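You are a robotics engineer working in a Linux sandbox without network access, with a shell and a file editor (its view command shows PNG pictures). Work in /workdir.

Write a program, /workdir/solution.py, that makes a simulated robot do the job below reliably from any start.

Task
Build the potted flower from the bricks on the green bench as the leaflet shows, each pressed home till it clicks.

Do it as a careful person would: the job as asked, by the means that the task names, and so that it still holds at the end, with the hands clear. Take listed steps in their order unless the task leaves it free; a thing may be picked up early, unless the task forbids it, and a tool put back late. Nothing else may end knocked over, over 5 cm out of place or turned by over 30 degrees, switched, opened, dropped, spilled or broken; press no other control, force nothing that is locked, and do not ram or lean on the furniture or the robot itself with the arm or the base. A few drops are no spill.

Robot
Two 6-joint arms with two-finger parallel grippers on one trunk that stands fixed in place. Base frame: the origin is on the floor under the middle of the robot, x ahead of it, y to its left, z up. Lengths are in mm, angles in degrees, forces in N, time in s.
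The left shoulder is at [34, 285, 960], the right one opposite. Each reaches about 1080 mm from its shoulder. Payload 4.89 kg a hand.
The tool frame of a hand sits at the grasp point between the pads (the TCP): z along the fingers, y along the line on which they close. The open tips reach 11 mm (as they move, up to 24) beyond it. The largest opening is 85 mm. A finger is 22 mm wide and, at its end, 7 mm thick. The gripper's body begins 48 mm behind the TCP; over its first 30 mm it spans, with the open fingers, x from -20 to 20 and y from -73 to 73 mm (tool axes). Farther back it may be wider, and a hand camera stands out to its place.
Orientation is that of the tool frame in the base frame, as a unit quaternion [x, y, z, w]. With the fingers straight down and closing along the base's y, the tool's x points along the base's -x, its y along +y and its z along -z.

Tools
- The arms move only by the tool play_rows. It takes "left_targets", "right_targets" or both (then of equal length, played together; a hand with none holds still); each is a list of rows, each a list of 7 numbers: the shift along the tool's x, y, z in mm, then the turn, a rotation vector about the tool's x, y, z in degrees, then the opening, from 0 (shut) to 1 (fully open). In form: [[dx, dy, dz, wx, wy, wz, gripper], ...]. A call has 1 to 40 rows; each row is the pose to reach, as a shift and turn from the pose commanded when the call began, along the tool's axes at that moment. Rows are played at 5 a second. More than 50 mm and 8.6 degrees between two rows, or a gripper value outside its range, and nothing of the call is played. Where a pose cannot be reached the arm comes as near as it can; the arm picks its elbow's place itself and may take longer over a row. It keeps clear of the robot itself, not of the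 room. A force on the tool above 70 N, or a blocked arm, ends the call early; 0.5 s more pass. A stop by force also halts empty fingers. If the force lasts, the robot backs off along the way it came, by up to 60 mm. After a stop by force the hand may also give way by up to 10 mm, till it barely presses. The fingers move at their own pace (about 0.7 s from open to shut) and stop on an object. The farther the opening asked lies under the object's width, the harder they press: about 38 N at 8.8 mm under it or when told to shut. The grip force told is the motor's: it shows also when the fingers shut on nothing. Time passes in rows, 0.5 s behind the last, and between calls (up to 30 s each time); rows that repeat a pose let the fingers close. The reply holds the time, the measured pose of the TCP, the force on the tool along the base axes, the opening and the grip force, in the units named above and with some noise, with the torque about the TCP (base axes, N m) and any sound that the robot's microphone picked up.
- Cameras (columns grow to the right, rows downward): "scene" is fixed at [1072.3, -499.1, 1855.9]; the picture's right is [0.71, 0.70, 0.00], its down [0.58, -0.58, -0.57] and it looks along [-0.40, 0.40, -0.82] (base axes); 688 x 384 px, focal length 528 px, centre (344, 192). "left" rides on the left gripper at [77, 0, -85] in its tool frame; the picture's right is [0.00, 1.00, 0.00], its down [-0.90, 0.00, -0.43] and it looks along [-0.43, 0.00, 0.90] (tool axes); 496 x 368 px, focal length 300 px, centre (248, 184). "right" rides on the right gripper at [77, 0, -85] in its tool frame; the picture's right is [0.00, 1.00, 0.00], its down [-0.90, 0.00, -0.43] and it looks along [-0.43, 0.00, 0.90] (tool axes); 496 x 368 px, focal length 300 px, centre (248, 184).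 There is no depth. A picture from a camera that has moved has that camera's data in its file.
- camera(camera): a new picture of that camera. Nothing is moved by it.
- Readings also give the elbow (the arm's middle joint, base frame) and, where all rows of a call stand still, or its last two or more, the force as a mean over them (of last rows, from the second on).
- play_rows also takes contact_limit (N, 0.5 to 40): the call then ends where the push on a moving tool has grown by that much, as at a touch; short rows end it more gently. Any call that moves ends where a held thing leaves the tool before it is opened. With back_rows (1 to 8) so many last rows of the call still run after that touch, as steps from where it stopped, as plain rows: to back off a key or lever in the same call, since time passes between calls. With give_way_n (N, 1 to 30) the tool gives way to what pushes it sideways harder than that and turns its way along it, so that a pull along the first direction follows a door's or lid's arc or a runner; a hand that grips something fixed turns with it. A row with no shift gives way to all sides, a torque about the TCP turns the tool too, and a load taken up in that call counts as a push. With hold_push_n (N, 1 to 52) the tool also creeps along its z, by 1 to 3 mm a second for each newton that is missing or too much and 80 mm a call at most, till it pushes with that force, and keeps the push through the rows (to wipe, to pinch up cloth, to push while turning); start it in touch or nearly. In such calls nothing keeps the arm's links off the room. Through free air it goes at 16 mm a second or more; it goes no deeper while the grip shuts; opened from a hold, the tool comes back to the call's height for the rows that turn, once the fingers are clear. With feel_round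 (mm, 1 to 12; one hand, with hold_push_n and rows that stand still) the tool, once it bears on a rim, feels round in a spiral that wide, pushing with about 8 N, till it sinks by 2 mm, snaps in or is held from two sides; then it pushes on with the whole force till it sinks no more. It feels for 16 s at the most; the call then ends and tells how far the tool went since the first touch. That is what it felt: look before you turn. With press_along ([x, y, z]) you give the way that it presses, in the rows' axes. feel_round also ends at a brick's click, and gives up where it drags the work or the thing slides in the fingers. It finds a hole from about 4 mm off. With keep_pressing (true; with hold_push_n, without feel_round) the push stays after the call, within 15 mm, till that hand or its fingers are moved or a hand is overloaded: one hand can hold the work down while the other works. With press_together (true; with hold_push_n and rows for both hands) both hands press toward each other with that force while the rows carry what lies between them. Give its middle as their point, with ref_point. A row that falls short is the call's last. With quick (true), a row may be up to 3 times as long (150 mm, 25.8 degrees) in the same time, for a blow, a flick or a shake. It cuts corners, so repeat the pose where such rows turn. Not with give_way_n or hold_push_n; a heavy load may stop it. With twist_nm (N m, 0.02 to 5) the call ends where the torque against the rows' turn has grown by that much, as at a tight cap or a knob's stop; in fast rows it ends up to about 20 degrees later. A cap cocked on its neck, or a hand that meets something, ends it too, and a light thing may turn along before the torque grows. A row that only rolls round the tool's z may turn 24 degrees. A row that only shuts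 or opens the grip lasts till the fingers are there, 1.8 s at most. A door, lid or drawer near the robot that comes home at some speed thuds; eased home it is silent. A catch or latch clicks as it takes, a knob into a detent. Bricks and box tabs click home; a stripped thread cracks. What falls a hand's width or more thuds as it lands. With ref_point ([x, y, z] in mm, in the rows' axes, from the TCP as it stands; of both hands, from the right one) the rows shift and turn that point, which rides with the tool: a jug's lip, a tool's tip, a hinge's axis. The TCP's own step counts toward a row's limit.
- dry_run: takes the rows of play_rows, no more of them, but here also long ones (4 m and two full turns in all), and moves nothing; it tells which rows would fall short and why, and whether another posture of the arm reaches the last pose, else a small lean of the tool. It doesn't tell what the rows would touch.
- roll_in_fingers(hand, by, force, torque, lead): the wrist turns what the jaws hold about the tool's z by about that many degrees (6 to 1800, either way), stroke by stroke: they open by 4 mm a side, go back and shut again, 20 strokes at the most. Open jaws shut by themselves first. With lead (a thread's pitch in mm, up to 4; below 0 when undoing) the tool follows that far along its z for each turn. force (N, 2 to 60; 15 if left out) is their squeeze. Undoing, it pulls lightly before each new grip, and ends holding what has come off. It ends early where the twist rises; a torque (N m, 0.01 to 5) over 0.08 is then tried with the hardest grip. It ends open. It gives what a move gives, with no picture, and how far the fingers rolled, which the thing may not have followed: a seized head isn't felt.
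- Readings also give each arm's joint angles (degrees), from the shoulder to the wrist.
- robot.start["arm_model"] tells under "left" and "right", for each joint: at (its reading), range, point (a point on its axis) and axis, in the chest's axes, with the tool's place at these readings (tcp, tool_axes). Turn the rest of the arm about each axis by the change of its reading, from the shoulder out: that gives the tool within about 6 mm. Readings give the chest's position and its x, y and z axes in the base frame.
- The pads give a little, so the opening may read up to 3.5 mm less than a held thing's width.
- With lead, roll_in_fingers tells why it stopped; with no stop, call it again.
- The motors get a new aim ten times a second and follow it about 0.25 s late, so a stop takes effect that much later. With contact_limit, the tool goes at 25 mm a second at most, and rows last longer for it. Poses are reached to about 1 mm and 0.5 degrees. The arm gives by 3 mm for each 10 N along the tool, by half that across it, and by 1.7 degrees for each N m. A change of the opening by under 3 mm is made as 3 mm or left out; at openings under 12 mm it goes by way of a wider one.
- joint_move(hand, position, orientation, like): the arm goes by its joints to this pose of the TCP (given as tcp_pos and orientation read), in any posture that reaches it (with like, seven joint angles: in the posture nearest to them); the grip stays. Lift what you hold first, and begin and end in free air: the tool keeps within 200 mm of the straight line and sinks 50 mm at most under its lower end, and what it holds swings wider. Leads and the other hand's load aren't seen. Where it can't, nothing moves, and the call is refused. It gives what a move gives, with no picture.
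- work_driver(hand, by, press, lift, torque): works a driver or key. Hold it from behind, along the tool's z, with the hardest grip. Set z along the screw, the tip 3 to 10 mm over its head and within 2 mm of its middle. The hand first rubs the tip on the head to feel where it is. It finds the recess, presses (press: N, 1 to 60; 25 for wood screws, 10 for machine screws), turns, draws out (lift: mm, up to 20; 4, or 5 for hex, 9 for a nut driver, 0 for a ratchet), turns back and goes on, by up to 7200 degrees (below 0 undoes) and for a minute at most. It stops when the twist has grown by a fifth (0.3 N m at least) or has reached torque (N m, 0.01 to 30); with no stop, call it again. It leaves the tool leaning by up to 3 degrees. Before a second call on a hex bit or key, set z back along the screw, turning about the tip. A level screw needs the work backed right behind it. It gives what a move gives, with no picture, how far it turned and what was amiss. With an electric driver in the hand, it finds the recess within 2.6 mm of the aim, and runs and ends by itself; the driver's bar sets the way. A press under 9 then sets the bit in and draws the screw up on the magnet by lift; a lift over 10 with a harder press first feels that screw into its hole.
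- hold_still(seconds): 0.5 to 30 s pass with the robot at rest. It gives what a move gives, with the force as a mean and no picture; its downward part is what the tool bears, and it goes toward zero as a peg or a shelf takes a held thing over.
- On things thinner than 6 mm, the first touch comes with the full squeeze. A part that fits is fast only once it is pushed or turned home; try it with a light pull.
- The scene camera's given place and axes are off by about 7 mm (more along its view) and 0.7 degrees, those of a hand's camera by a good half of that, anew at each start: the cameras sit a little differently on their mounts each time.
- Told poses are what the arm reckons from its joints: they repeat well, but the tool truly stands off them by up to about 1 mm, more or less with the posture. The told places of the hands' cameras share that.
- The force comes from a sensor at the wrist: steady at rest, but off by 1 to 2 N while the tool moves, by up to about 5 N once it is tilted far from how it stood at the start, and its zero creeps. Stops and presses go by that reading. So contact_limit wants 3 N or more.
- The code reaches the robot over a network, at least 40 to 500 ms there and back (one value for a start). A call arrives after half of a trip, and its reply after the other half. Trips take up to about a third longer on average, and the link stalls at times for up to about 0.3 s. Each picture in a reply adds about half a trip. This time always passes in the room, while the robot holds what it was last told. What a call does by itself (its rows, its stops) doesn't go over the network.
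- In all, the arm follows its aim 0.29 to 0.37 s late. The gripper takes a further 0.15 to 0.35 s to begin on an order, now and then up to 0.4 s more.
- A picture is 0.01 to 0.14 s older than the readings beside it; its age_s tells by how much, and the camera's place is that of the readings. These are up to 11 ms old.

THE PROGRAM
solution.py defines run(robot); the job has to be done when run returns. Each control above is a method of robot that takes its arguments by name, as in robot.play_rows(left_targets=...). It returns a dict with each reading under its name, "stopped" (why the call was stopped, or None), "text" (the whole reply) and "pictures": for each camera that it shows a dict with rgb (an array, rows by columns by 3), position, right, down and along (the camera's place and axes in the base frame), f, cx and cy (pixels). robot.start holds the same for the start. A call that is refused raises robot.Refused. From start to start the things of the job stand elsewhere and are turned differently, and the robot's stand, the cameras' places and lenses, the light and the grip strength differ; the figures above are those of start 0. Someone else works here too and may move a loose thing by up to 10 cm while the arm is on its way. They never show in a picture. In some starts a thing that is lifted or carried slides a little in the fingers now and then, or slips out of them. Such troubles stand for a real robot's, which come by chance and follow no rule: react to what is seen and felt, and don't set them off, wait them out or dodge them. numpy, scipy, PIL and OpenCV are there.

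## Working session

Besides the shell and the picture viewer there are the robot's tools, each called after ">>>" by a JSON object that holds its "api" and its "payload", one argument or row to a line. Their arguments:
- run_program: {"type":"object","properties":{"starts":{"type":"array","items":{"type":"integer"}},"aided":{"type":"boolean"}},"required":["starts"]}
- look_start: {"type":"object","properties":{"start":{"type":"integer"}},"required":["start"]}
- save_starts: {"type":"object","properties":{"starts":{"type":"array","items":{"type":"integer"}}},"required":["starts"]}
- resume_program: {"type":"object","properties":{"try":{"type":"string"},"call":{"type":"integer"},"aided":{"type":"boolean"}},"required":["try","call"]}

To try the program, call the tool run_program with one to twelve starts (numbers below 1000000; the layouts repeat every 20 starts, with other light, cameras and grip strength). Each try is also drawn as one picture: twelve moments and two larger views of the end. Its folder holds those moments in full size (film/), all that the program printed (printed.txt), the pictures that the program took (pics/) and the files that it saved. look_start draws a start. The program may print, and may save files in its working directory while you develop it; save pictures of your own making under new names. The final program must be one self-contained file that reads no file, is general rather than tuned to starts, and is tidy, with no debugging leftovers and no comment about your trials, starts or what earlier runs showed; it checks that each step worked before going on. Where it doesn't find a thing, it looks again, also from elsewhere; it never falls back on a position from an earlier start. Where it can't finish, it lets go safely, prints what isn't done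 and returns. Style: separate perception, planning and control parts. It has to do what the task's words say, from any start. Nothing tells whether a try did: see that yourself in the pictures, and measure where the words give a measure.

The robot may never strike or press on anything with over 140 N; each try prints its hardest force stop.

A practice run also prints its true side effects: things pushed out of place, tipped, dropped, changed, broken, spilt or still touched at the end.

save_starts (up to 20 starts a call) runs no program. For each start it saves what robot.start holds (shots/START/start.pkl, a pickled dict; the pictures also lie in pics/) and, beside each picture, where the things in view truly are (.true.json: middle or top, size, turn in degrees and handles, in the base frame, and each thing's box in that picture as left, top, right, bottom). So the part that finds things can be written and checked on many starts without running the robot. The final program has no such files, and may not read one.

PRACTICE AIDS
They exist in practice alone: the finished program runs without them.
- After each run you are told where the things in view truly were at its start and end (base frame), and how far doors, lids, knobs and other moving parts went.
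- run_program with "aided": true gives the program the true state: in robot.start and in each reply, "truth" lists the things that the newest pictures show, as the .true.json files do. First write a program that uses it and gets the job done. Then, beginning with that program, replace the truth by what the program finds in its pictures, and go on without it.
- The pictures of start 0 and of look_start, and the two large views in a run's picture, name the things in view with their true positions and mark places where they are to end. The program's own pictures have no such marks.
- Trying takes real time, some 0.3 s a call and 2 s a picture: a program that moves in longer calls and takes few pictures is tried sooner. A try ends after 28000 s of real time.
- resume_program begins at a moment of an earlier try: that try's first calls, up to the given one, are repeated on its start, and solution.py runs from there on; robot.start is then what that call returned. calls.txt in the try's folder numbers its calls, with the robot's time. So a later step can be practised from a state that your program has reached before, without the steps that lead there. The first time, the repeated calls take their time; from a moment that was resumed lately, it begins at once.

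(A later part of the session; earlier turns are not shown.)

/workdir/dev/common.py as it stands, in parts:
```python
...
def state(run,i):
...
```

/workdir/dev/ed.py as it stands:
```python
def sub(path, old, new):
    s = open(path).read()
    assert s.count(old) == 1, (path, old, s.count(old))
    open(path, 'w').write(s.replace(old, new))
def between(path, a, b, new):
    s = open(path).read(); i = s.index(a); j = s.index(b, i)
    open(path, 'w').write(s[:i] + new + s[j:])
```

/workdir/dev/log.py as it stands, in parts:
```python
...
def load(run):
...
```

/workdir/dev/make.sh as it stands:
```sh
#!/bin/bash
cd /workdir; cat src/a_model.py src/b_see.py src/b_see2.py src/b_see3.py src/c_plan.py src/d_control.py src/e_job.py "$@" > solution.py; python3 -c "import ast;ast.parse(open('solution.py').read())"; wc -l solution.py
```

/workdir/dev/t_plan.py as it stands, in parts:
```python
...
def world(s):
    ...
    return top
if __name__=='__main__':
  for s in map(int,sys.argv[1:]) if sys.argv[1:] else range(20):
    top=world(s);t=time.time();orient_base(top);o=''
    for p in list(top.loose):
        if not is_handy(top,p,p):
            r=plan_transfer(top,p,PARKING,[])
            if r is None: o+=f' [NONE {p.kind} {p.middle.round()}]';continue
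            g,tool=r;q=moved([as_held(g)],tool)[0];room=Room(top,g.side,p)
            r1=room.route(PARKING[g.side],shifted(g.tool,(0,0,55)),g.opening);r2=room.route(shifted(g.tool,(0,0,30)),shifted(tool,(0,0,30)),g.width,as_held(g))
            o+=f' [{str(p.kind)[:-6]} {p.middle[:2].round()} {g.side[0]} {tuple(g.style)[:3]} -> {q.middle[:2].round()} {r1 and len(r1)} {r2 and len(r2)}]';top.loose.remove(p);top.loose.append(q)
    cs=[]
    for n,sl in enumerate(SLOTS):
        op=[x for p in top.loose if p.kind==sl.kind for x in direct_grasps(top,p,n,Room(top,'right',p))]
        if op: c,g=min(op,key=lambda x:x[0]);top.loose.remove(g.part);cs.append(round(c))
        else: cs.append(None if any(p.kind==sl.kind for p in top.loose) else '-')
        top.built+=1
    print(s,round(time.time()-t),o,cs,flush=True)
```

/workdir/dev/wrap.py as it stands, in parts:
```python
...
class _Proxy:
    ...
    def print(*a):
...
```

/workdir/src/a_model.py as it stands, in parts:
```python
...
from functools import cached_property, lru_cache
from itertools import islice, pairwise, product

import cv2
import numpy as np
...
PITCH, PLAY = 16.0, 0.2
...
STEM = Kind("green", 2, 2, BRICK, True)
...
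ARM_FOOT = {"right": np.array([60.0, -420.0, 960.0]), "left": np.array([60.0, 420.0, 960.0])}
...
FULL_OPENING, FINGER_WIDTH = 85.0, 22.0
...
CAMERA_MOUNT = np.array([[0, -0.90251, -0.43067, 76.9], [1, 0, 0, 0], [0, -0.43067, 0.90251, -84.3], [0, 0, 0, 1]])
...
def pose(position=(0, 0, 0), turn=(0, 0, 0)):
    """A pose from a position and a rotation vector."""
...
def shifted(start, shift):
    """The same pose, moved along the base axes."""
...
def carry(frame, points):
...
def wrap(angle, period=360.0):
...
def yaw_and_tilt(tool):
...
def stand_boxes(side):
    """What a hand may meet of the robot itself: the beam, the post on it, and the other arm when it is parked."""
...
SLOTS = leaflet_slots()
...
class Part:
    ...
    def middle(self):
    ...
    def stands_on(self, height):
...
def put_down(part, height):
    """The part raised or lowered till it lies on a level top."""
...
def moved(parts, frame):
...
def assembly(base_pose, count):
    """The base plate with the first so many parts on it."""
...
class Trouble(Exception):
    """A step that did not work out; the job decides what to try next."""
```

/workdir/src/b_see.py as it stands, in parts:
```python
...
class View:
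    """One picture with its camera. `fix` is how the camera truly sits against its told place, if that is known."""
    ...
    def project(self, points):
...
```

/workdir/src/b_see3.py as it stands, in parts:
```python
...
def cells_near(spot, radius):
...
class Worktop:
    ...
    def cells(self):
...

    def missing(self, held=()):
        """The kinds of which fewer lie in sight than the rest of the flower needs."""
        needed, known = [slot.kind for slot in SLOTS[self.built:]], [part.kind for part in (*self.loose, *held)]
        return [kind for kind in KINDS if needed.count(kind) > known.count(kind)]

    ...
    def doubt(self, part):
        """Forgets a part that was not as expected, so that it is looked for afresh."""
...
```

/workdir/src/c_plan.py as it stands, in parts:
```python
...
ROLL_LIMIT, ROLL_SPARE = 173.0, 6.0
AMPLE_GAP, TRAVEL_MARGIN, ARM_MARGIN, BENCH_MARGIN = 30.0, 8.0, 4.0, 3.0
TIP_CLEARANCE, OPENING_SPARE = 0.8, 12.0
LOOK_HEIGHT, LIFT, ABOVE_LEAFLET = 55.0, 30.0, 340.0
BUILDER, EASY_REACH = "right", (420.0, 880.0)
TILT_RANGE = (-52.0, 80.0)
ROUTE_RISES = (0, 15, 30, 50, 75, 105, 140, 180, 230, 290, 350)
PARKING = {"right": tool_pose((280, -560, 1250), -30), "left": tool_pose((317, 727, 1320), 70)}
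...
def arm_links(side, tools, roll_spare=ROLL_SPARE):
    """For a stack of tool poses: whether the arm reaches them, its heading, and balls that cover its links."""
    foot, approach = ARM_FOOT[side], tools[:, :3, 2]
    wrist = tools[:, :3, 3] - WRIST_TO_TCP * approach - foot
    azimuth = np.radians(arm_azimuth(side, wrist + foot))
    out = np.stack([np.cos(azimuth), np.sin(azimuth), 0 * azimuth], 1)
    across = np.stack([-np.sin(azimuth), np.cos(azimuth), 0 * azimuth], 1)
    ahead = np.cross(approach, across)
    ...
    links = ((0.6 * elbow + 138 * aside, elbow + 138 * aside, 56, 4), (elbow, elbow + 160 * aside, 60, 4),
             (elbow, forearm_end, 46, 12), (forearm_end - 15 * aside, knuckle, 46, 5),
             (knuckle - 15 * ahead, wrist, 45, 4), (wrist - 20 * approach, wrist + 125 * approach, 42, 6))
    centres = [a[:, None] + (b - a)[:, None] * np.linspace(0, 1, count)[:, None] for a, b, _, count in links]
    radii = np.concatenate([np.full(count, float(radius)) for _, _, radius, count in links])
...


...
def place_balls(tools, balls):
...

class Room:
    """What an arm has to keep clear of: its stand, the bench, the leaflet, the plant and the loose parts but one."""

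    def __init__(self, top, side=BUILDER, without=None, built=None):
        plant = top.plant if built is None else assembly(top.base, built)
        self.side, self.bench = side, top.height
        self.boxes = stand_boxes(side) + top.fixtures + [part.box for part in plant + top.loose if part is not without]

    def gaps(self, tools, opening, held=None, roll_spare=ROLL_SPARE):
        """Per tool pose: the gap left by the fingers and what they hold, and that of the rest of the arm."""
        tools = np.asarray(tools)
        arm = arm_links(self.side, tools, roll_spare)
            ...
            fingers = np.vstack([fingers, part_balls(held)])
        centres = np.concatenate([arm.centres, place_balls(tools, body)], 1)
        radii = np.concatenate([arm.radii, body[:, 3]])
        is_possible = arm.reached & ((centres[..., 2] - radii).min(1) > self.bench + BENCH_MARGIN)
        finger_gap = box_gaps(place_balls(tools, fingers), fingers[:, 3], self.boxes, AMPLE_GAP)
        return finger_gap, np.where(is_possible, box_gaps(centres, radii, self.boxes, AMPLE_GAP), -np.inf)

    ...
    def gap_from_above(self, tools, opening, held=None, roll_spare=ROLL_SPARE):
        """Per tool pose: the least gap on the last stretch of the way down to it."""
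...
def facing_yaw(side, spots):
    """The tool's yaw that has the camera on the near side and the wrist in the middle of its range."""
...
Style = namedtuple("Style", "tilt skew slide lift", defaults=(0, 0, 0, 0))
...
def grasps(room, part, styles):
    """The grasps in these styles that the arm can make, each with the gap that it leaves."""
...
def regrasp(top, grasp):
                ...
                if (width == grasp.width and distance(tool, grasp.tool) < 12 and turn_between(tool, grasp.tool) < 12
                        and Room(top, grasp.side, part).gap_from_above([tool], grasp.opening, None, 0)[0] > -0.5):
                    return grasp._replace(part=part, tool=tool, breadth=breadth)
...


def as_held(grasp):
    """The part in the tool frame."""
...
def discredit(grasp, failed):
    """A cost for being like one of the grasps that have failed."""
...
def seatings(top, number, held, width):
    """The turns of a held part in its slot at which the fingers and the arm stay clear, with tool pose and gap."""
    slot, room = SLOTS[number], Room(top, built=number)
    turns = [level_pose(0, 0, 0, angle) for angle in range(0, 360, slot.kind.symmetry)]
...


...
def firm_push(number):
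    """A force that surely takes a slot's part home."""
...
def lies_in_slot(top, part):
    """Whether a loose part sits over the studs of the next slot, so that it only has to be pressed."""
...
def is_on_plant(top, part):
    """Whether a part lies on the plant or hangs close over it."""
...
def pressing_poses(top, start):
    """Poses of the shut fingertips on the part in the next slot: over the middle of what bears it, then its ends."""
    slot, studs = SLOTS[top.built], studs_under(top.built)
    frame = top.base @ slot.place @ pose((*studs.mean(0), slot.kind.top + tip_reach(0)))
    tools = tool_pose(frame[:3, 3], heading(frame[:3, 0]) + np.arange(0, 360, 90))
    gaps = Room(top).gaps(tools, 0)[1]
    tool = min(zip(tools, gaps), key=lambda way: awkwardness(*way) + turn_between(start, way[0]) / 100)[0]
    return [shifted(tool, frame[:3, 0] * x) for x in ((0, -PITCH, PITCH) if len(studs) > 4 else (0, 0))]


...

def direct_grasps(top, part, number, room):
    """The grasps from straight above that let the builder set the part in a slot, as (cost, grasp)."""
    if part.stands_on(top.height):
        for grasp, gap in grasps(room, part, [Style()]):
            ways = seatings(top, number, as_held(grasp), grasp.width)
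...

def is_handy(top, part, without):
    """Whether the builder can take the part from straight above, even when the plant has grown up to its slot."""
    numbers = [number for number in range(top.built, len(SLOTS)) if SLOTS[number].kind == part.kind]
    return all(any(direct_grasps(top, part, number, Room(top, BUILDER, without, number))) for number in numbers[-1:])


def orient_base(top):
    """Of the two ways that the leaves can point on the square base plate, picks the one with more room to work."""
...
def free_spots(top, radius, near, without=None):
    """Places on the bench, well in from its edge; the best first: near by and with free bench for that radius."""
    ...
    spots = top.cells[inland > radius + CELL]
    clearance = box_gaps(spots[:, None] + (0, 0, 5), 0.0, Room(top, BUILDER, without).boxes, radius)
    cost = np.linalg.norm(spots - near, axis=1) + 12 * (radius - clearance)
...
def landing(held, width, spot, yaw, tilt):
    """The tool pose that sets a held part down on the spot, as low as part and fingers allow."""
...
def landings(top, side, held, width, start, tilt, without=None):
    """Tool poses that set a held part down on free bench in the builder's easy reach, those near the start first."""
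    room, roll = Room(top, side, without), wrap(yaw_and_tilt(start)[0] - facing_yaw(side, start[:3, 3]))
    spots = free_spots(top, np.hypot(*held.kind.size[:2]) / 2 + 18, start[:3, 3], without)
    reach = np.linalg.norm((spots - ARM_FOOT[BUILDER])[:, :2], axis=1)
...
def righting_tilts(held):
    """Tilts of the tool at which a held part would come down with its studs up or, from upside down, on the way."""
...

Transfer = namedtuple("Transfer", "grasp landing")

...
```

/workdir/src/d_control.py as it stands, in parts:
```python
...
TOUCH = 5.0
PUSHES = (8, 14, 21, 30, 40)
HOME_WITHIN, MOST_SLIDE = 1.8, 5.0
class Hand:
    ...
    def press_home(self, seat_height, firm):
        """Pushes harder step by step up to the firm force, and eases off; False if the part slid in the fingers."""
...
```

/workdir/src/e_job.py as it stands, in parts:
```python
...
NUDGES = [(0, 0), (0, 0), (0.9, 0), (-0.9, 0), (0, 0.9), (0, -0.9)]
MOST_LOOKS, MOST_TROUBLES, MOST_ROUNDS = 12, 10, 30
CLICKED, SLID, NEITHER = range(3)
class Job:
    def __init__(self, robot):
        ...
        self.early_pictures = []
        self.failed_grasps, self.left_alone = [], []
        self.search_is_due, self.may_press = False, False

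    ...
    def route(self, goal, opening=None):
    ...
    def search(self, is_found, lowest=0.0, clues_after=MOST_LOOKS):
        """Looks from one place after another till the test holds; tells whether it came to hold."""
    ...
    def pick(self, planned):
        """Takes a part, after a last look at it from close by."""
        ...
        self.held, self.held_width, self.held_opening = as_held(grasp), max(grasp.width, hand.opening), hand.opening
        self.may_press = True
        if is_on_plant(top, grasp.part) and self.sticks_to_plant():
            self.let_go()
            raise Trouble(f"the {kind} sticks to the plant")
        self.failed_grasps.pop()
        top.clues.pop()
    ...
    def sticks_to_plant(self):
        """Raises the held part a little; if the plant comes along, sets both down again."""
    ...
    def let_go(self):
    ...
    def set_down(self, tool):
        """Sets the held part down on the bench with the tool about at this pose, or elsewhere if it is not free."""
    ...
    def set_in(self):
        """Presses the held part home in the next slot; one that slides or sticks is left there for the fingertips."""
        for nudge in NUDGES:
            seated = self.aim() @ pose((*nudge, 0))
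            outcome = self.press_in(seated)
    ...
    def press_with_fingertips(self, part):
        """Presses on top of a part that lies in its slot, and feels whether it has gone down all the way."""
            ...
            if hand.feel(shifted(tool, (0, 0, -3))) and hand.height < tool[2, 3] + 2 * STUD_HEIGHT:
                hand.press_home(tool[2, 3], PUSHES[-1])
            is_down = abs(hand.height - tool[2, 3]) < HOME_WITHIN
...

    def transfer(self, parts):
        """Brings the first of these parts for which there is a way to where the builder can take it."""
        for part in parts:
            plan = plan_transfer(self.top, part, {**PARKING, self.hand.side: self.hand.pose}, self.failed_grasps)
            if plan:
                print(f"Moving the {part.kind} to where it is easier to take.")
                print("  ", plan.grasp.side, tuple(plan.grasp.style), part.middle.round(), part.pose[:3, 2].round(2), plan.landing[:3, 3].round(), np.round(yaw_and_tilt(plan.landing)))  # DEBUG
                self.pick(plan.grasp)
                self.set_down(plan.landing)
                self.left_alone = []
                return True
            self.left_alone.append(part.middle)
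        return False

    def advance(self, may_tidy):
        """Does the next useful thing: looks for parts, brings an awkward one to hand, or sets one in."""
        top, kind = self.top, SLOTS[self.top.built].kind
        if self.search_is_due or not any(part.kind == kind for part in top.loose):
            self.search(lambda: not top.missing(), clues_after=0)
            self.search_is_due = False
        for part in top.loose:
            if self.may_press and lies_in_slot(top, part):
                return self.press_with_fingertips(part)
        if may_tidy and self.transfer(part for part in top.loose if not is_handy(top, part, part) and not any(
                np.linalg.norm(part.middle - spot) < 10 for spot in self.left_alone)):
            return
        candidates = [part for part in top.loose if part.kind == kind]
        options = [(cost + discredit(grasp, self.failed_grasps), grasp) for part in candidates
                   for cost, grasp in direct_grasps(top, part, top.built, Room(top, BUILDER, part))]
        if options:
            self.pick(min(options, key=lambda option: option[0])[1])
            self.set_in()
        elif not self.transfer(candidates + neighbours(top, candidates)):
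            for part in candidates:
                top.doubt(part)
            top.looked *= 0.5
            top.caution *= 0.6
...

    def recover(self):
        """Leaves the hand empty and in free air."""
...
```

View /tmp/m.png

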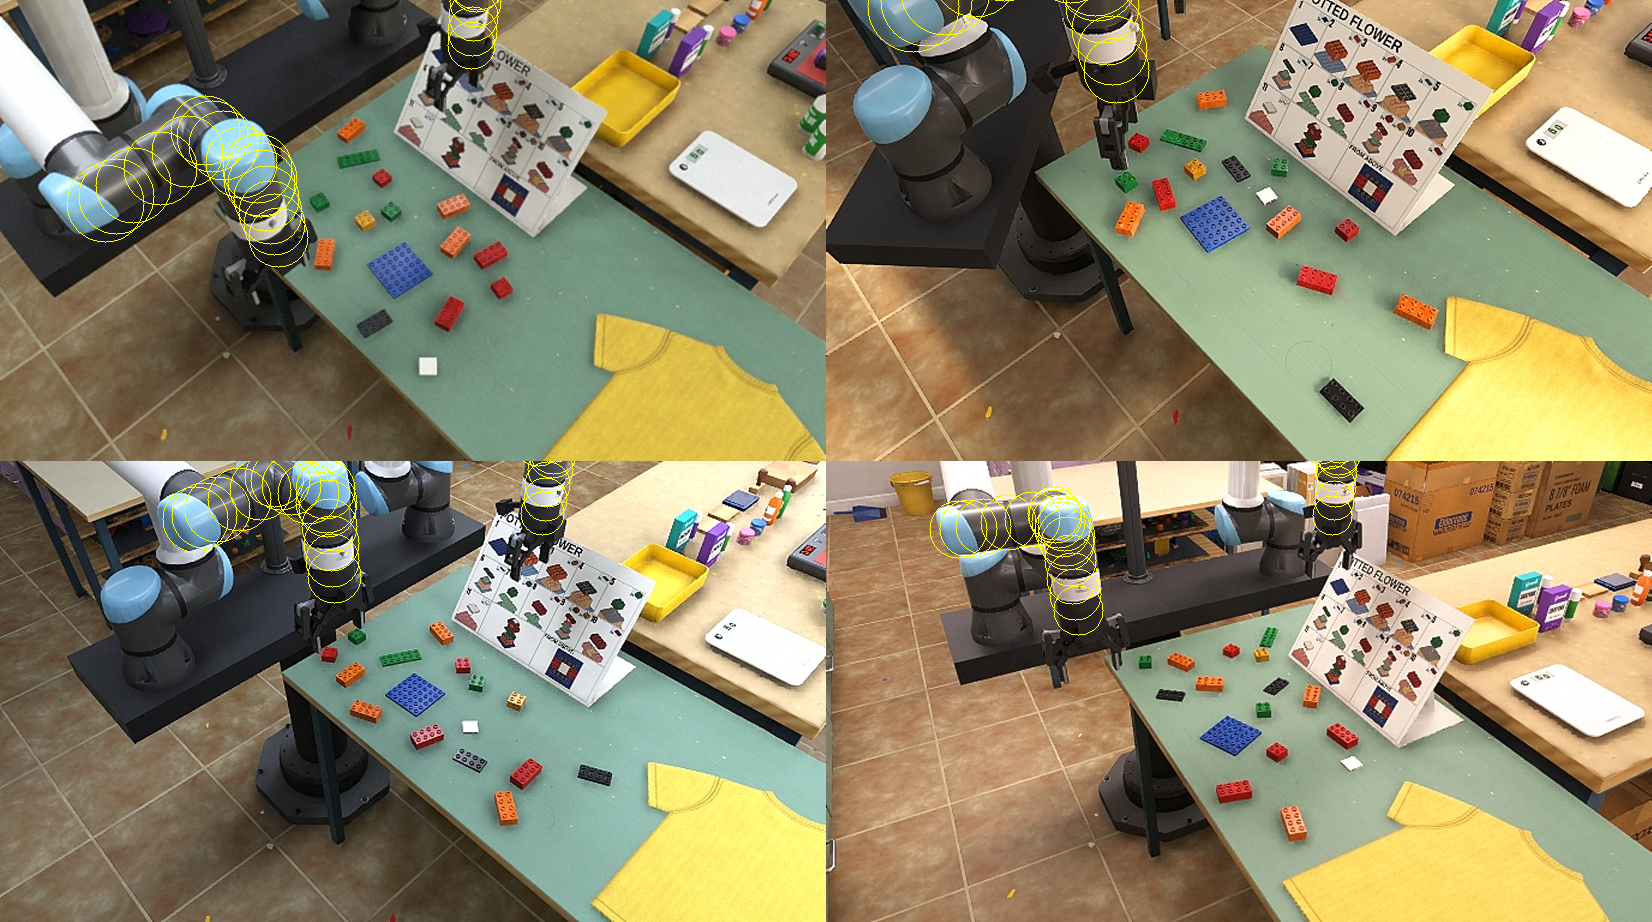

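View /workdir/runs/014_start13/film/04_119s.png

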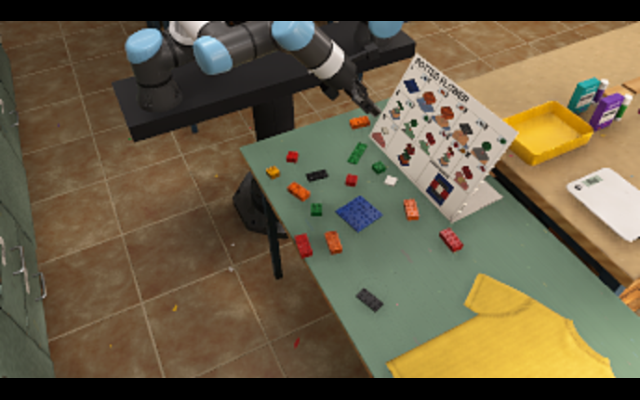

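```bash
cd /workdir; python3 - <<'EOF'
import sys; sys.path.insert(0,'dev')
from ed import *
p='src/c_plan.py'
sub(p,'''             (elbow, forearm_end, 46, 12), (forearm_end - 15 * aside, knuckle, 46, 5),
             (knuckle - 15 * ahead, wrist, 45, 4), (wrist - 20 * approach, wrist + 125 * approach, 42, 6))
''','''             (elbow, forearm_end, 46, 12), (forearm_end - 35 * aside, knuckle, 48, 6),
             (knuckle - 30 * ahead, wrist, 48, 5), (wrist - 25 * approach, wrist + 125 * approach, 42, 6))
''')
sub(p,'AMPLE_GAP, TRAVEL_MARGIN, ARM_MARGIN, BENCH_MARGIN = 30.0, 8.0, 4.0, 3.0\n','AMPLE_GAP, TRAVEL_MARGIN, ARM_MARGIN, BENCH_MARGIN, LINK_DIP = 30.0, 8.0, 4.0, 3.0, 20.0\n')
between(p,'class Room:','    def gaps(','''class Room:
    """What an arm has to keep clear of: its stand, the bench, the leaflet, and all parts or the given ones.

    No sensor tells of a touch on the arm's links, so they are taken to hang lower than they do.
    """

    def __init__(self, top, side=BUILDER, parts=None):
        self.side, self.bench = side, top.height
        self.boxes = stand_boxes(side) + top.fixtures + [part.box for part in (top.parts() if parts is None else parts)]

''')
sub(p,'centres = np.concatenate([arm.centres, place_balls(tools, body)], 1)','centres = np.concatenate([arm.centres - (0, 0, LINK_DIP), place_balls(tools, body)], 1)')
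sub('src/b_see3.py','''    def missing(self''','''    def parts(self, without=None, built=None):
        """The loose parts but one and the plant, as it is or when it has grown so far."""
        plant = self.plant if built is None else assembly(self.base, built)
        return plant + [part for part in self.loose if part is not without]

    def missing(self''')
sub(p,'Room(top, grasp.side, part).gap_from_above','Room(top, grasp.side, top.parts(part)).gap_from_above')
sub(p,'Room(top, built=number)','Room(top, BUILDER, top.parts(built=number))')
sub(p,'''    return all(any(direct_grasps(top, part, number, Room(top, BUILDER, without, number))) for number in numbers[-1:])
''','''    return all(any(direct_grasps(top, part, number, top.parts(without, number))) for number in numbers[-1:])
''')
sub(p,'def direct_grasps(top, part, number, room):','def direct_grasps(top, part, number, others):')
sub(p,'for grasp, gap in grasps(room, part, [Style()]):','for grasp, gap in grasps(Room(top, BUILDER, others), part, [Style()]):')
sub(p,'Room(top, BUILDER, without).boxes','Room(top, BUILDER, top.parts(without)).boxes')
sub(p,'''    room, roll = Room(top, side, without), wrap(yaw_and_tilt(start)[0] - facing_yaw(side, start[:3, 3]))
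''','''    room, roll = Room(top, side, top.parts(without)), wrap(yaw_and_tilt(start)[0] - facing_yaw(side, start[:3, 3]))
''')
s=open(p).read(); i=s.index('Transfer = namedtuple')
s=s[:i]+'''Transfer = namedtuple("Transfer", "cost grasp landing")


def transfer_options(top, part, others, failed):
    """Grasps of either arm, as (cost, grasp, the tilt at which to set the part down again); the cheapest first."""
    stands, options = part.stands_on(top.height), []
    styles = [Style(*style) for style in product((0, 15, 25, 35, 45, 55, 70, -15, -30, -45, -51),
                                                 (0, -12, 12, -24, 24) if stands else (0, -20, 20),
                                                 (0, -16, 16, -32, 32), (0,) if stands else (0, 2, 5))]
    lean = np.degrees(np.arccos(np.clip(part.pose[2, 2], -1, 1)))
    for side in ARM_FOOT:
        options += sorted(((grasp_cost(grasp, gap) + abs(tilt) / 30 + rest / 20 + discredit(grasp, failed), grasp, tilt)
                           for grasp, gap in grasps(Room(top, side, others), part, styles)
                           for tilt, rest in righting_tilts(as_held(grasp))
                           if rest == 0 or rest < lean - 45 or part.lowest > top.height + 2), key=itemgetter(0))[:8]
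    return sorted(options, key=itemgetter(0))


def grasp_cost(grasp, gap):
    tilt, skew, slide, lift = np.abs(grasp.style)
    return (tilt / 30 + skew / 6 + slide / 8 + lift / 2 + max(0, 10 - gap) / 2 + 5 * abs(as_held(grasp).pose[1, 2])
            + 4 * (grasp.side != BUILDER))


def lands_well(top, part, without):
    """Whether a part that is set down so can be taken from there, or else has yet to be turned upright anyway."""
    return not part.upright or is_handy(top, put_down(part, top.height), without)


def plan_transfer(top, part, starts, failed):
    """A grasp and a landing pose that bring a part within the builder's reach or nearer to upright, or None."""
    for cost, grasp, tilt in transfer_options(top, part, top.parts(part), failed):
        room, held = Room(top, grasp.side, top.parts(part)), as_held(grasp)
        if room.route(starts[grasp.side], shifted(grasp.tool, (0, 0, LOOK_HEIGHT)), FULL_OPENING):
            tools = islice(landings(top, grasp.side, held, grasp.width, grasp.tool, tilt, part), 36)
            for tool in islice((tool for tool in tools if lands_well(top, moved([held], tool)[0], part)), 4):
                if room.route(shifted(grasp.tool, (0, 0, LIFT)), shifted(tool, (0, 0, LIFT)), grasp.width, held):
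                    return Transfer(cost, grasp, tool)
    return None


def make_way(top, part, cost, failed):
    """The loose parts that bar a grasp on this one at much less than that cost; their places are to stay free."""
    for least, grasp, _ in transfer_options(top, part, top.plant, failed)[:1]:
        if least < cost - 3:
            for spot in carry(grasp.tool, [(0, 0, 0), (0, 0, -100), CAMERA_MOUNT[:3, 3]]):
                top.cluttered |= cells_near(spot, 60)
            return [other for other in top.loose if other is not part
                    and Room(top, grasp.side, [other]).gap_from_above([grasp.tool], grasp.opening)[0] < 6]
    return []


def best_transfer(top, parts, starts, failed):
    """The easiest transfer of one of these parts or, if none is easy, of a part that is in their way; or None."""
    def cheapest(choice):
        return min(filter(None, (plan_transfer(top, part, starts, failed) for part in choice)),
                   key=itemgetter(0), default=Transfer(np.inf, None, None))

    plan = cheapest(parts)
    if plan.cost > EASY_TRANSFER:
        blockers = [other for part in parts for other in make_way(top, part, plan.cost, failed)]
        plan = min(plan, cheapest(blockers), key=itemgetter(0))
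    return plan if plan.grasp else None
'''
open(p,'w').write(s)
sub(p,'TILT_RANGE = (-52.0, 80.0)\n','TILT_RANGE, EASY_TRANSFER = (-52.0, 80.0), 6.0\n')
sub('src/a_model.py','from itertools import islice, pairwise, product\n','from itertools import islice, pairwise, product\nfrom operator import itemgetter\n')
sub(p,'''    """Poses of the shut fingertips on the part in the next slot: over the middle of what bears it, then its ends."""
''','''    """Poses of the shut fingertips on the part in the next slot: over the middle of what bears it, then its ends.

    Above the stem a push on an end would lever the bloom off, so there the middle is pressed twice.
    """
''')
sub(p,'''    return [shifted(tool, frame[:3, 0] * x) for x in ((0, -PITCH, PITCH) if len(studs) > 4 else (0, 0))]
''','''    is_pot = all(other.kind != STEM for other in SLOTS[:top.built + 1])
    return [shifted(tool, frame[:3, 0] * x) for x in ((0, -PITCH, PITCH) if is_pot else (0, 0))]
''')
p='src/e_job.py'
sub(p,'hand.press_home(tool[2, 3], PUSHES[-1])','hand.press_home(tool[2, 3], firm_push(top.built))')
sub('src/d_control.py','PUSHES = (8, 14, 21, 30, 40)','PUSHES = (8, 14, 21, 30)')
sub(p,'''        self.may_press = True
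        if is_on_plant(top, grasp.part) and self.sticks_to_plant():
            self.let_go()
''','''        if is_on_plant(top, grasp.part) and self.sticks_to_plant():
            self.let_go()
            self.may_press = True
''')
sub(p,'''        for nudge in NUDGES:
''','''        self.may_press = True
        for nudge in NUDGES:
''')
sub(p,'        self.failed_grasps, self.left_alone = [], []\n','        self.failed_grasps = []\n')
between(p,'    def transfer(self','    def recover','''    def transfer(self, parts):
        """Brings one of these parts, or one in their way, to where the builder can take it; False if it cannot."""
        plan = best_transfer(self.top, parts, {**PARKING, self.hand.side: self.hand.pose}, self.failed_grasps)
        if plan:
            print(f"Moving the {plan.grasp.part.kind} to where it is easier to take.")
            print("  ", round(plan.cost, 1), plan.grasp.side, tuple(plan.grasp.style), plan.grasp.part.middle.round(), plan.grasp.part.pose[:3, 2].round(2), plan.landing[:3, 3].round(), np.round(yaw_and_tilt(plan.landing)))  # DEBUG
            self.pick(plan.grasp)
            self.set_down(plan.landing)
        return plan is not None

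    def advance(self, may_tidy):
        """Does the next useful thing: looks for parts, brings an awkward one to hand, or sets one in."""
        top, kind = self.top, SLOTS[self.top.built].kind
        if self.search_is_due or not any(part.kind == kind for part in top.loose):
            self.search(lambda: not top.missing(), clues_after=0)
            self.search_is_due = False
        strays = [part for part in top.loose if is_on_plant(top, part)]
        for part in strays:
            if self.may_press and lies_in_slot(top, part):
                return self.press_with_fingertips(part)
        if may_tidy and not strays and self.transfer([part for part in top.loose if not is_handy(top, part, part)]):
            return None
        candidates = strays or [part for part in top.loose if part.kind == kind]
        options = [(cost + discredit(grasp, self.failed_grasps), grasp) for part in candidates
                   for cost, grasp in direct_grasps(top, part, top.built, top.parts(part))]
        if options:
            self.pick(min(options, key=itemgetter(0))[1])
            self.set_in()
        elif not self.transfer(candidates):
            for part in candidates:
                top.doubt(part)
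            top.looked *= 0.5
            top.caution *= 0.6
            raise Trouble(f"no {candidates[0].kind if strays else kind} can be taken")

''')
sub(p,'MOST_LOOKS, MOST_TROUBLES, MOST_ROUNDS = 12, 10, 30','MOST_LOOKS, MOST_TROUBLES, MOST_ROUNDS = 12, 14, 40')
s=open('dev/t_plan.py').read(); i=s.index("if __name__")
s=s[:i]+'''if __name__=='__main__':
  for s in map(int,sys.argv[1:]) if sys.argv[1:] else range(20):
    top=world(s);t=time.time();orient_base(top);o=''
    for k in range(12):
        r=best_transfer(top,[p for p in top.loose if not is_handy(top,p,p)],PARKING,[])
        if r is None: break
        c,g,tool=r;q=moved([as_held(g)],tool)[0];p=g.part
        o+=f' [{str(p.kind)[:-6]} {p.middle[:2].round()} {c:.1f}{g.side[0]} {tuple(g.style)[:3]} -> {q.middle[:2].round()}]';top.loose.remove(p);top.loose.append(put_down(q,740))
    o+=''.join(f' [NONE {p.kind} {p.middle.round()}]' for p in top.loose if not is_handy(top,p,p))
    cs=[]
    for n,sl in enumerate(SLOTS):
        op=[x for p in top.loose if p.kind==sl.kind for x in direct_grasps(top,p,n,top.parts(p))]
        if op: c,g=min(op,key=lambda x:x[0]);top.loose.remove(g.part);cs.append(round(c))
        else: cs.append(None if any(p.kind==sl.kind for p in top.loose) else '-')
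        top.built+=1
    print(s,round(time.time()-t),o,''.join(map(str,cs)),flush=True)
'''
open('dev/t_plan.py','w').write(s)
EOF
grep -n "Room(" src/*.py | cut -c1-170; (python3 dev/t_plan.py 0 1 2 3 4 5 6 7 8 9 > /tmp/p1.txt 2>&1 & python3 dev/t_plan.py 10 11 12 13 14 15 16 17 18 19 > /tmp/p2.txt 2>&1; wait); cat /tmp/p[1-2].txt
```

```text
src/c_plan.py:251:                        and Room(top, grasp.side, top.parts(part)).gap_from_above([tool], grasp.opening, None, 0)[0] > -0.5):
src/c_plan.py:268:    slot, room = SLOTS[number], Room(top, BUILDER, top.parts(built=number))
src/c_plan.py:317:    gaps = Room(top).gaps(tools, 0)[1]
src/c_plan.py:331:        for grasp, gap in grasps(Room(top, BUILDER, others), part, [Style()]):
src/c_plan.py:365:    clearance = box_gaps(spots[:, None] + (0, 0, 5), 0.0, Room(top, BUILDER, top.parts(without)).boxes, radius)
src/c_plan.py:384:    room, roll = Room(top, side, top.parts(without)), wrap(yaw_and_tilt(start)[0] - facing_yaw(side, start[:3, 3]))
src/c_plan.py:416:                           for grasp, gap in grasps(Room(top, side, others), part, styles)
src/c_plan.py:436:        room, held = Room(top, grasp.side, top.parts(part)), as_held(grasp)
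src/c_plan.py:452:                    and Room(top, grasp.side, [other]).gap_from_above([grasp.tool], grasp.opening)[0] < 6]
src/e_job.py:29:        return Room(self.top, self.hand.side)
0 1  [orange 2x4 [248. 155.] 4.3r (35, 12, 0) -> [360.  45.]] 12132-111112221
1 4  [white 2x [696. -54.] 0.0r (0, 0, 0) -> [765. -45.]] [black 2x4 [855.  61.] 1.0r (15, 0, 0) -> [810.  30.]] [green 2x6 [341. 132.] 1.0r (15, 0, 0) -> [360. 120.]] [red 2x2 [874. 206.] 2.9r (-30, 0, 0) -> [840. -30.]] [red 2x4 [782. 256.] 4.4r (35, 12, 0) -> [600. 150.]] [red 2x4 [949. 231.] 5.7l (25, 0, 0) -> [600. 255.]] 132323131122221
2 7  [black 2x4 [779. 217.] 1.0r (15, 0, 0) -> [495. 165.]] [red 2x4 [888.  68.] 1.0r (15, 0, 0) -> [840. -15.]] [orange 2x4 [786.  39.] 0.0r (0, 0, 0) -> [780.  60.]] [red 2x2 [702. 212.] 1.0r (15, 0, 0) -> [600. 270.]] [black 2x4 [588. 205.] 0.0r (0, 0, 0) -> [450. 300.]] [white 2x [908. 128.] 1.7r (25, 0, 0) -> [480.  30.]] [red 2x4 [1050.  -38.] 3.0r (-45, 0, 0) -> [405.  30.]] [orange 2x4 [953. 219.] 5.0l (15, 0, 0) -> [420. 180.]] [green 2x2 [974. 134.] 5.0r (-45, 12, 0) -> [480. -30.]] [orange 2x4 [421. -34.] 3.1r (0, 0, -16) -> [570. 225.]] 232633111122211
3 2  [orange 2x4 [370. 157.] 1.0r (15, 0, 0) -> [375. 135.]] [black 2x4 [883.  68.] 1.0r (-15, 0, 0) -> [795.  60.]] [green 2x2 [235.  -2.] 1.0r (15, 0, 0) -> [285.  15.]] [red 2x2 [241. -92.] 1.0r (15, 0, 0) -> [285.  75.]] 132633111112221
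4 1  [red 2x2 [ 269. -109.] 1.0r (15, 0, 0) -> [ 345. -105.]] [white 2x [880. 127.] 1.7r (25, 0, 0) -> [810. -45.]] [red 2x2 [771. 186.] 6.0r (-30, 24, 0) -> [690. 105.]] 131423111112211
5 1  [green 2x2 [951. -99.] 1.0r (-15, 0, 0) -> [780. -15.]] [red 2x4 [918. 125.] 2.2r (-30, 0, 0) -> [720. 150.]] [white 2x [1003.   63.] 3.0r (45, 0, 0) -> [795.  60.]] 131323121112221
6 1  [orange 2x4 [909.   5.] 1.0r (15, 0, 0) -> [ 885. -120.]] [green 2x2 [923.  83.] 2.0r (-30, 0, 0) -> [810.  30.]] [red 2x4 [1019. -177.] 2.2r (-30, 0, 0) -> [ 840. -195.]] 132334113101214
7 2  [red 2x4 [ 959. -115.] 1.0r (-15, 0, 0) -> [ 885. -120.]] [red 2x2 [917.  90.] 1.7r (25, 0, 0) -> [810.  30.]] [NONE green 2x6 plate [533. 147. 743.]] 1323231None1111221
8 1  [black 2x4 [289. -45.] 1.0r (15, 0, 0) -> [300. -30.]] [red 2x4 [933. -30.] 1.0r (15, 0, 0) -> [855. -60.]] 132-24111112211
9 1  [orange 2x4 [341. 200.] 1.7r (25, 0, 0) -> [435. 195.]] [red 2x4 [887. 160.] 2.0r (-30, 0, 0) -> [690. 180.]] 132323151112221
10 2  [white 2x [842. 148.] 1.0r (15, 0, 0) -> [765. 105.]] [red 2x4 [1001. -129.] 1.7r (25, 0, 0) -> [825.   0.]] [green 2x2 [1006.    4.] 3.0r (45, 0, 0) -> [ 795. -135.]] [orange 2x4 [913. 170.] 6.0r (-30, 24, 0) -> [ 540. -105.]] 132335121112221
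11 1  131323113112223
12 2  [black 2x4 [574. 167.] 0.0r (0, 0, 0) -> [615. 150.]] [black 2x4 [866.  62.] 1.0r (-15, 0, 0) -> [810.  30.]] [orange 2x4 [889. 171.] 2.3r (35, 0, 0) -> [855. -45.]] 032223111001201
13 2  [orange 2x4 [836.  85.] 1.0r (15, 0, 0) -> [765. 105.]] [red 2x4 [940.  32.] 1.7r (25, 0, 0) -> [525. -15.]] [black 2x4 [1030. -165.] 2.0r (-30, 0, 0) -> [465.  45.]] [red 2x4 [975. 120.] 5.0r (-45, 12, 0) -> [435. -45.]] 042334121011110
14 1  [orange 2x4 [882.  76.] 1.0r (15, 0, 0) -> [810.  30.]] 131323111212221
15 1  [red 2x4 [ 968. -130.] 1.0r (15, 0, 0) -> [ 840. -105.]] [red 2x4 [890. -15.] 1.0r (-15, 0, 0) -> [840. -15.]] 132333111212221
16 3  [orange 2x4 [938. -84.] 1.0r (15, 0, 0) -> [855. -60.]] [green 2x2 [ 297. -125.] 1.0r (15, 0, 0) -> [ 345. -105.]] [white 2x [849. 110.] 1.0r (15, 0, 0) -> [795.  60.]] [green 2x6 [323. 218.] 1.9r (25, 0, 0) -> [285.  30.]] 032234011102511
17 1  [red 2x4 [743. -52.] 0.0r (0, 0, 0) -> [750.   0.]] [red 2x2 [ 936. -127.] 1.0r (15, 0, 0) -> [ 885. -135.]] 131323121112221
18 1  [black 2x4 [903. -25.] 1.0r (15, 0, 0) -> [855. -45.]] [orange 2x4 [995. -62.] 2.0r (-30, 0, 0) -> [ 840. -165.]] 121323111112211
19 3  [red 2x4 [880.  48.] 1.0r (-15, 0, 0) -> [765. -30.]] [white 2x [833. 153.] 1.0r (15, 0, 0) -> [600. 270.]] [green 2x6 [396. 188.] 1.2r (15, 0, 0) -> [420. 180.]] [orange 2x4 [927. 319.] 8.6l (35, -12, 0) -> [525. 255.]] 122523131112321
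```

```bash
cd /workdir; python3 - <<'EOF'
import sys; sys.path.insert(0,'dev')
from ed import *
p='src/c_plan.py'
sub(p,'AMPLE_GAP, TRAVEL_MARGIN, ARM_MARGIN, BENCH_MARGIN, LINK_DIP = 30.0, 8.0, 4.0, 3.0, 20.0\n','AMPLE_GAP, TRAVEL_MARGIN, ARM_MARGIN = 30.0, 8.0, 4.0\nHAND_OVER_BENCH, LINKS_OVER_BENCH = 3.0, 45.0\n')
sub(p,'''    """What an arm has to keep clear of: its stand, the bench, the leaflet, and all parts or the given ones.

    No sensor tells of a touch on the arm's links, so they are taken to hang lower than they do.
    """
''','''    """What an arm has to keep clear of: its stand, the bench, the leaflet, and all parts or the given ones."""
''')
sub(p,'centres = np.concatenate([arm.centres - (0, 0, LINK_DIP), place_balls(tools, body)], 1)','centres = np.concatenate([arm.centres, place_balls(tools, body)], 1)')
sub(p,'''        is_possible = arm.reached & ((centres[..., 2] - radii).min(1) > self.bench + BENCH_MARGIN)
''','''        floor = self.bench + np.repeat([LINKS_OVER_BENCH, HAND_OVER_BENCH], [len(arm.radii), len(body)])
        is_possible = arm.reached & (centres[..., 2] - radii > floor).all(1)
''')
EOF
(python3 dev/t_plan.py 0 1 2 3 4 5 6 7 8 9 > /tmp/p1.txt 2>&1 & python3 dev/t_plan.py 10 11 12 13 14 15 16 17 18 19 > /tmp/p2.txt 2>&1; wait); cat /tmp/p[1-2].txt | sed 's/ -> \[[^]]*\]//g'
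```

```text
0 1  [orange 2x4 [248. 155.] 3.9r (0, 0, -16)] 12132-111112221
1 4  [white 2x [696. -54.] 0.0r (0, 0, 0)] [black 2x4 [855.  61.] 1.0r (15, 0, 0)] [green 2x6 [341. 132.] 1.0r (15, 0, 0)] [red 2x2 [874. 206.] 2.0r (-30, 0, 0)] [red 2x4 [782. 256.] 2.2r (-30, 0, 0)] [red 2x4 [949. 231.] 5.2l (15, 0, 0)] 132323131122221
2 4  [black 2x4 [779. 217.] 1.0r (15, 0, 0)] [red 2x4 [888.  68.] 1.0r (15, 0, 0)] [orange 2x4 [786.  39.] 0.0r (0, 0, 0)] [white 2x [908. 128.] 1.7r (25, 0, 0)] [red 2x4 [1050.  -38.] 3.0r (-45, 0, 0)] [orange 2x4 [953. 219.] 5.0l (15, 0, 0)] [green 2x2 [974. 134.] 5.0r (-45, 12, 0)] 132237111122211
3 2  [orange 2x4 [370. 157.] 1.0r (15, 0, 0)] [black 2x4 [883.  68.] 1.0r (-15, 0, 0)] [green 2x2 [235.  -2.] 1.0r (15, 0, 0)] [red 2x2 [241. -92.] 1.0r (15, 0, 0)] 132633111112421
4 1  [red 2x2 [ 269. -109.] 1.0r (15, 0, 0)] [white 2x [880. 127.] 1.7r (25, 0, 0)] [red 2x2 [771. 186.] 6.0r (-30, 24, 0)] 131323111112211
5 1  [green 2x2 [951. -99.] 1.0r (-15, 0, 0)] [red 2x4 [918. 125.] 2.2r (-30, 0, 0)] [white 2x [1003.   63.] 3.0r (45, 0, 0)] 131323121112221
6 1  [orange 2x4 [909.   5.] 1.0r (15, 0, 0)] [green 2x2 [923.  83.] 2.0r (-30, 0, 0)] [red 2x4 [1019. -177.] 2.2r (-30, 0, 0)] 132334113101214
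7 1  [red 2x4 [ 959. -115.] 1.0r (-15, 0, 0)] [red 2x2 [917.  90.] 1.7r (25, 0, 0)] [NONE green 2x6 plate [533. 147. 743.]] 1323231None1111221
8 1  [red 2x4 [933. -30.] 1.0r (15, 0, 0)] 131-24111112211
9 1  [orange 2x4 [341. 200.] 1.7r (25, 0, 0)] [red 2x4 [887. 160.] 2.0r (-30, 0, 0)] 132323151112221
10 2  [white 2x [842. 148.] 1.0r (15, 0, 0)] [red 2x4 [1001. -129.] 1.7r (25, 0, 0)] [green 2x2 [1006.    4.] 3.0r (45, 0, 0)] [orange 2x4 [913. 170.] 6.0r (-30, 24, 0)] 132335121112221
11 0  131323113112223
12 1  [black 2x4 [574. 167.] 0.0r (0, 0, 0)] [black 2x4 [866.  62.] 1.0r (-15, 0, 0)] [orange 2x4 [889. 171.] 2.3r (35, 0, 0)] 032223111001201
13 2  [orange 2x4 [836.  85.] 1.0r (15, 0, 0)] [red 2x4 [940.  32.] 1.7r (25, 0, 0)] [black 2x4 [1030. -165.] 2.0r (-30, 0, 0)] [red 2x4 [975. 120.] 5.0r (-45, 12, 0)] 042334121011110
14 1  [orange 2x4 [882.  76.] 1.0r (15, 0, 0)] 131323111212221
15 1  [red 2x4 [ 968. -130.] 1.0r (15, 0, 0)] [red 2x4 [890. -15.] 1.0r (-15, 0, 0)] 132333111212221
16 2  [orange 2x4 [938. -84.] 1.0r (15, 0, 0)] [white 2x [849. 110.] 1.0r (15, 0, 0)] [green 2x6 [323. 218.] 1.9r (25, 0, 0)] 032234011102511
17 1  [red 2x4 [743. -52.] 0.0r (0, 0, 0)] [red 2x2 [ 936. -127.] 1.0r (15, 0, 0)] 131323121112221
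18 1  [black 2x4 [903. -25.] 1.0r (15, 0, 0)] [orange 2x4 [995. -62.] 2.0r (-30, 0, 0)] 121323111112211
19 2  [red 2x4 [880.  48.] 1.0r (-15, 0, 0)] [white 2x [833. 153.] 1.0r (15, 0, 0)] [green 2x6 [396. 188.] 1.2r (15, 0, 0)] [orange 2x4 [927. 319.] 8.0l (-30, -12, 0)] 121323131112321
```

```bash
cd /workdir; cat > /tmp/t8.py <<'EOF'
import sys; sys.path.insert(0,'/workdir/dev')
from common import *
from log import load
top,d=state('014_start13',159); L=load('014_start13')
i=next(i for i,c in enumerate(L['calls']) if c[0]=='camera' and c[1]['camera']=='scene')
v=View(L['calls'][i][2]['pictures']['scene'])
im=cv2.resize(np.uint8(v.rgb[...,::-1]),None,fx=2,fy=2,interpolation=cv2.INTER_CUBIC)
for u in v.project(top.cells[top.bare])*2: cv2.circle(im,(int(u[0]),int(u[1])),1,(255,0,255),-1)
for u in v.project(free_spots(top,54,np.array([900,0,740.])))*2: cv2.circle(im,(int(u[0]),int(u[1])),3,(0,255,255),-1)
u=v.project(np.array([810,-239,740.]))*2; cv2.circle(im,(int(u[0]),int(u[1])),8,(0,0,255),2)
cv2.imwrite('/tmp/m.png',im)
EOF
python3 /tmp/t8.py
```

```text
(no output)
```

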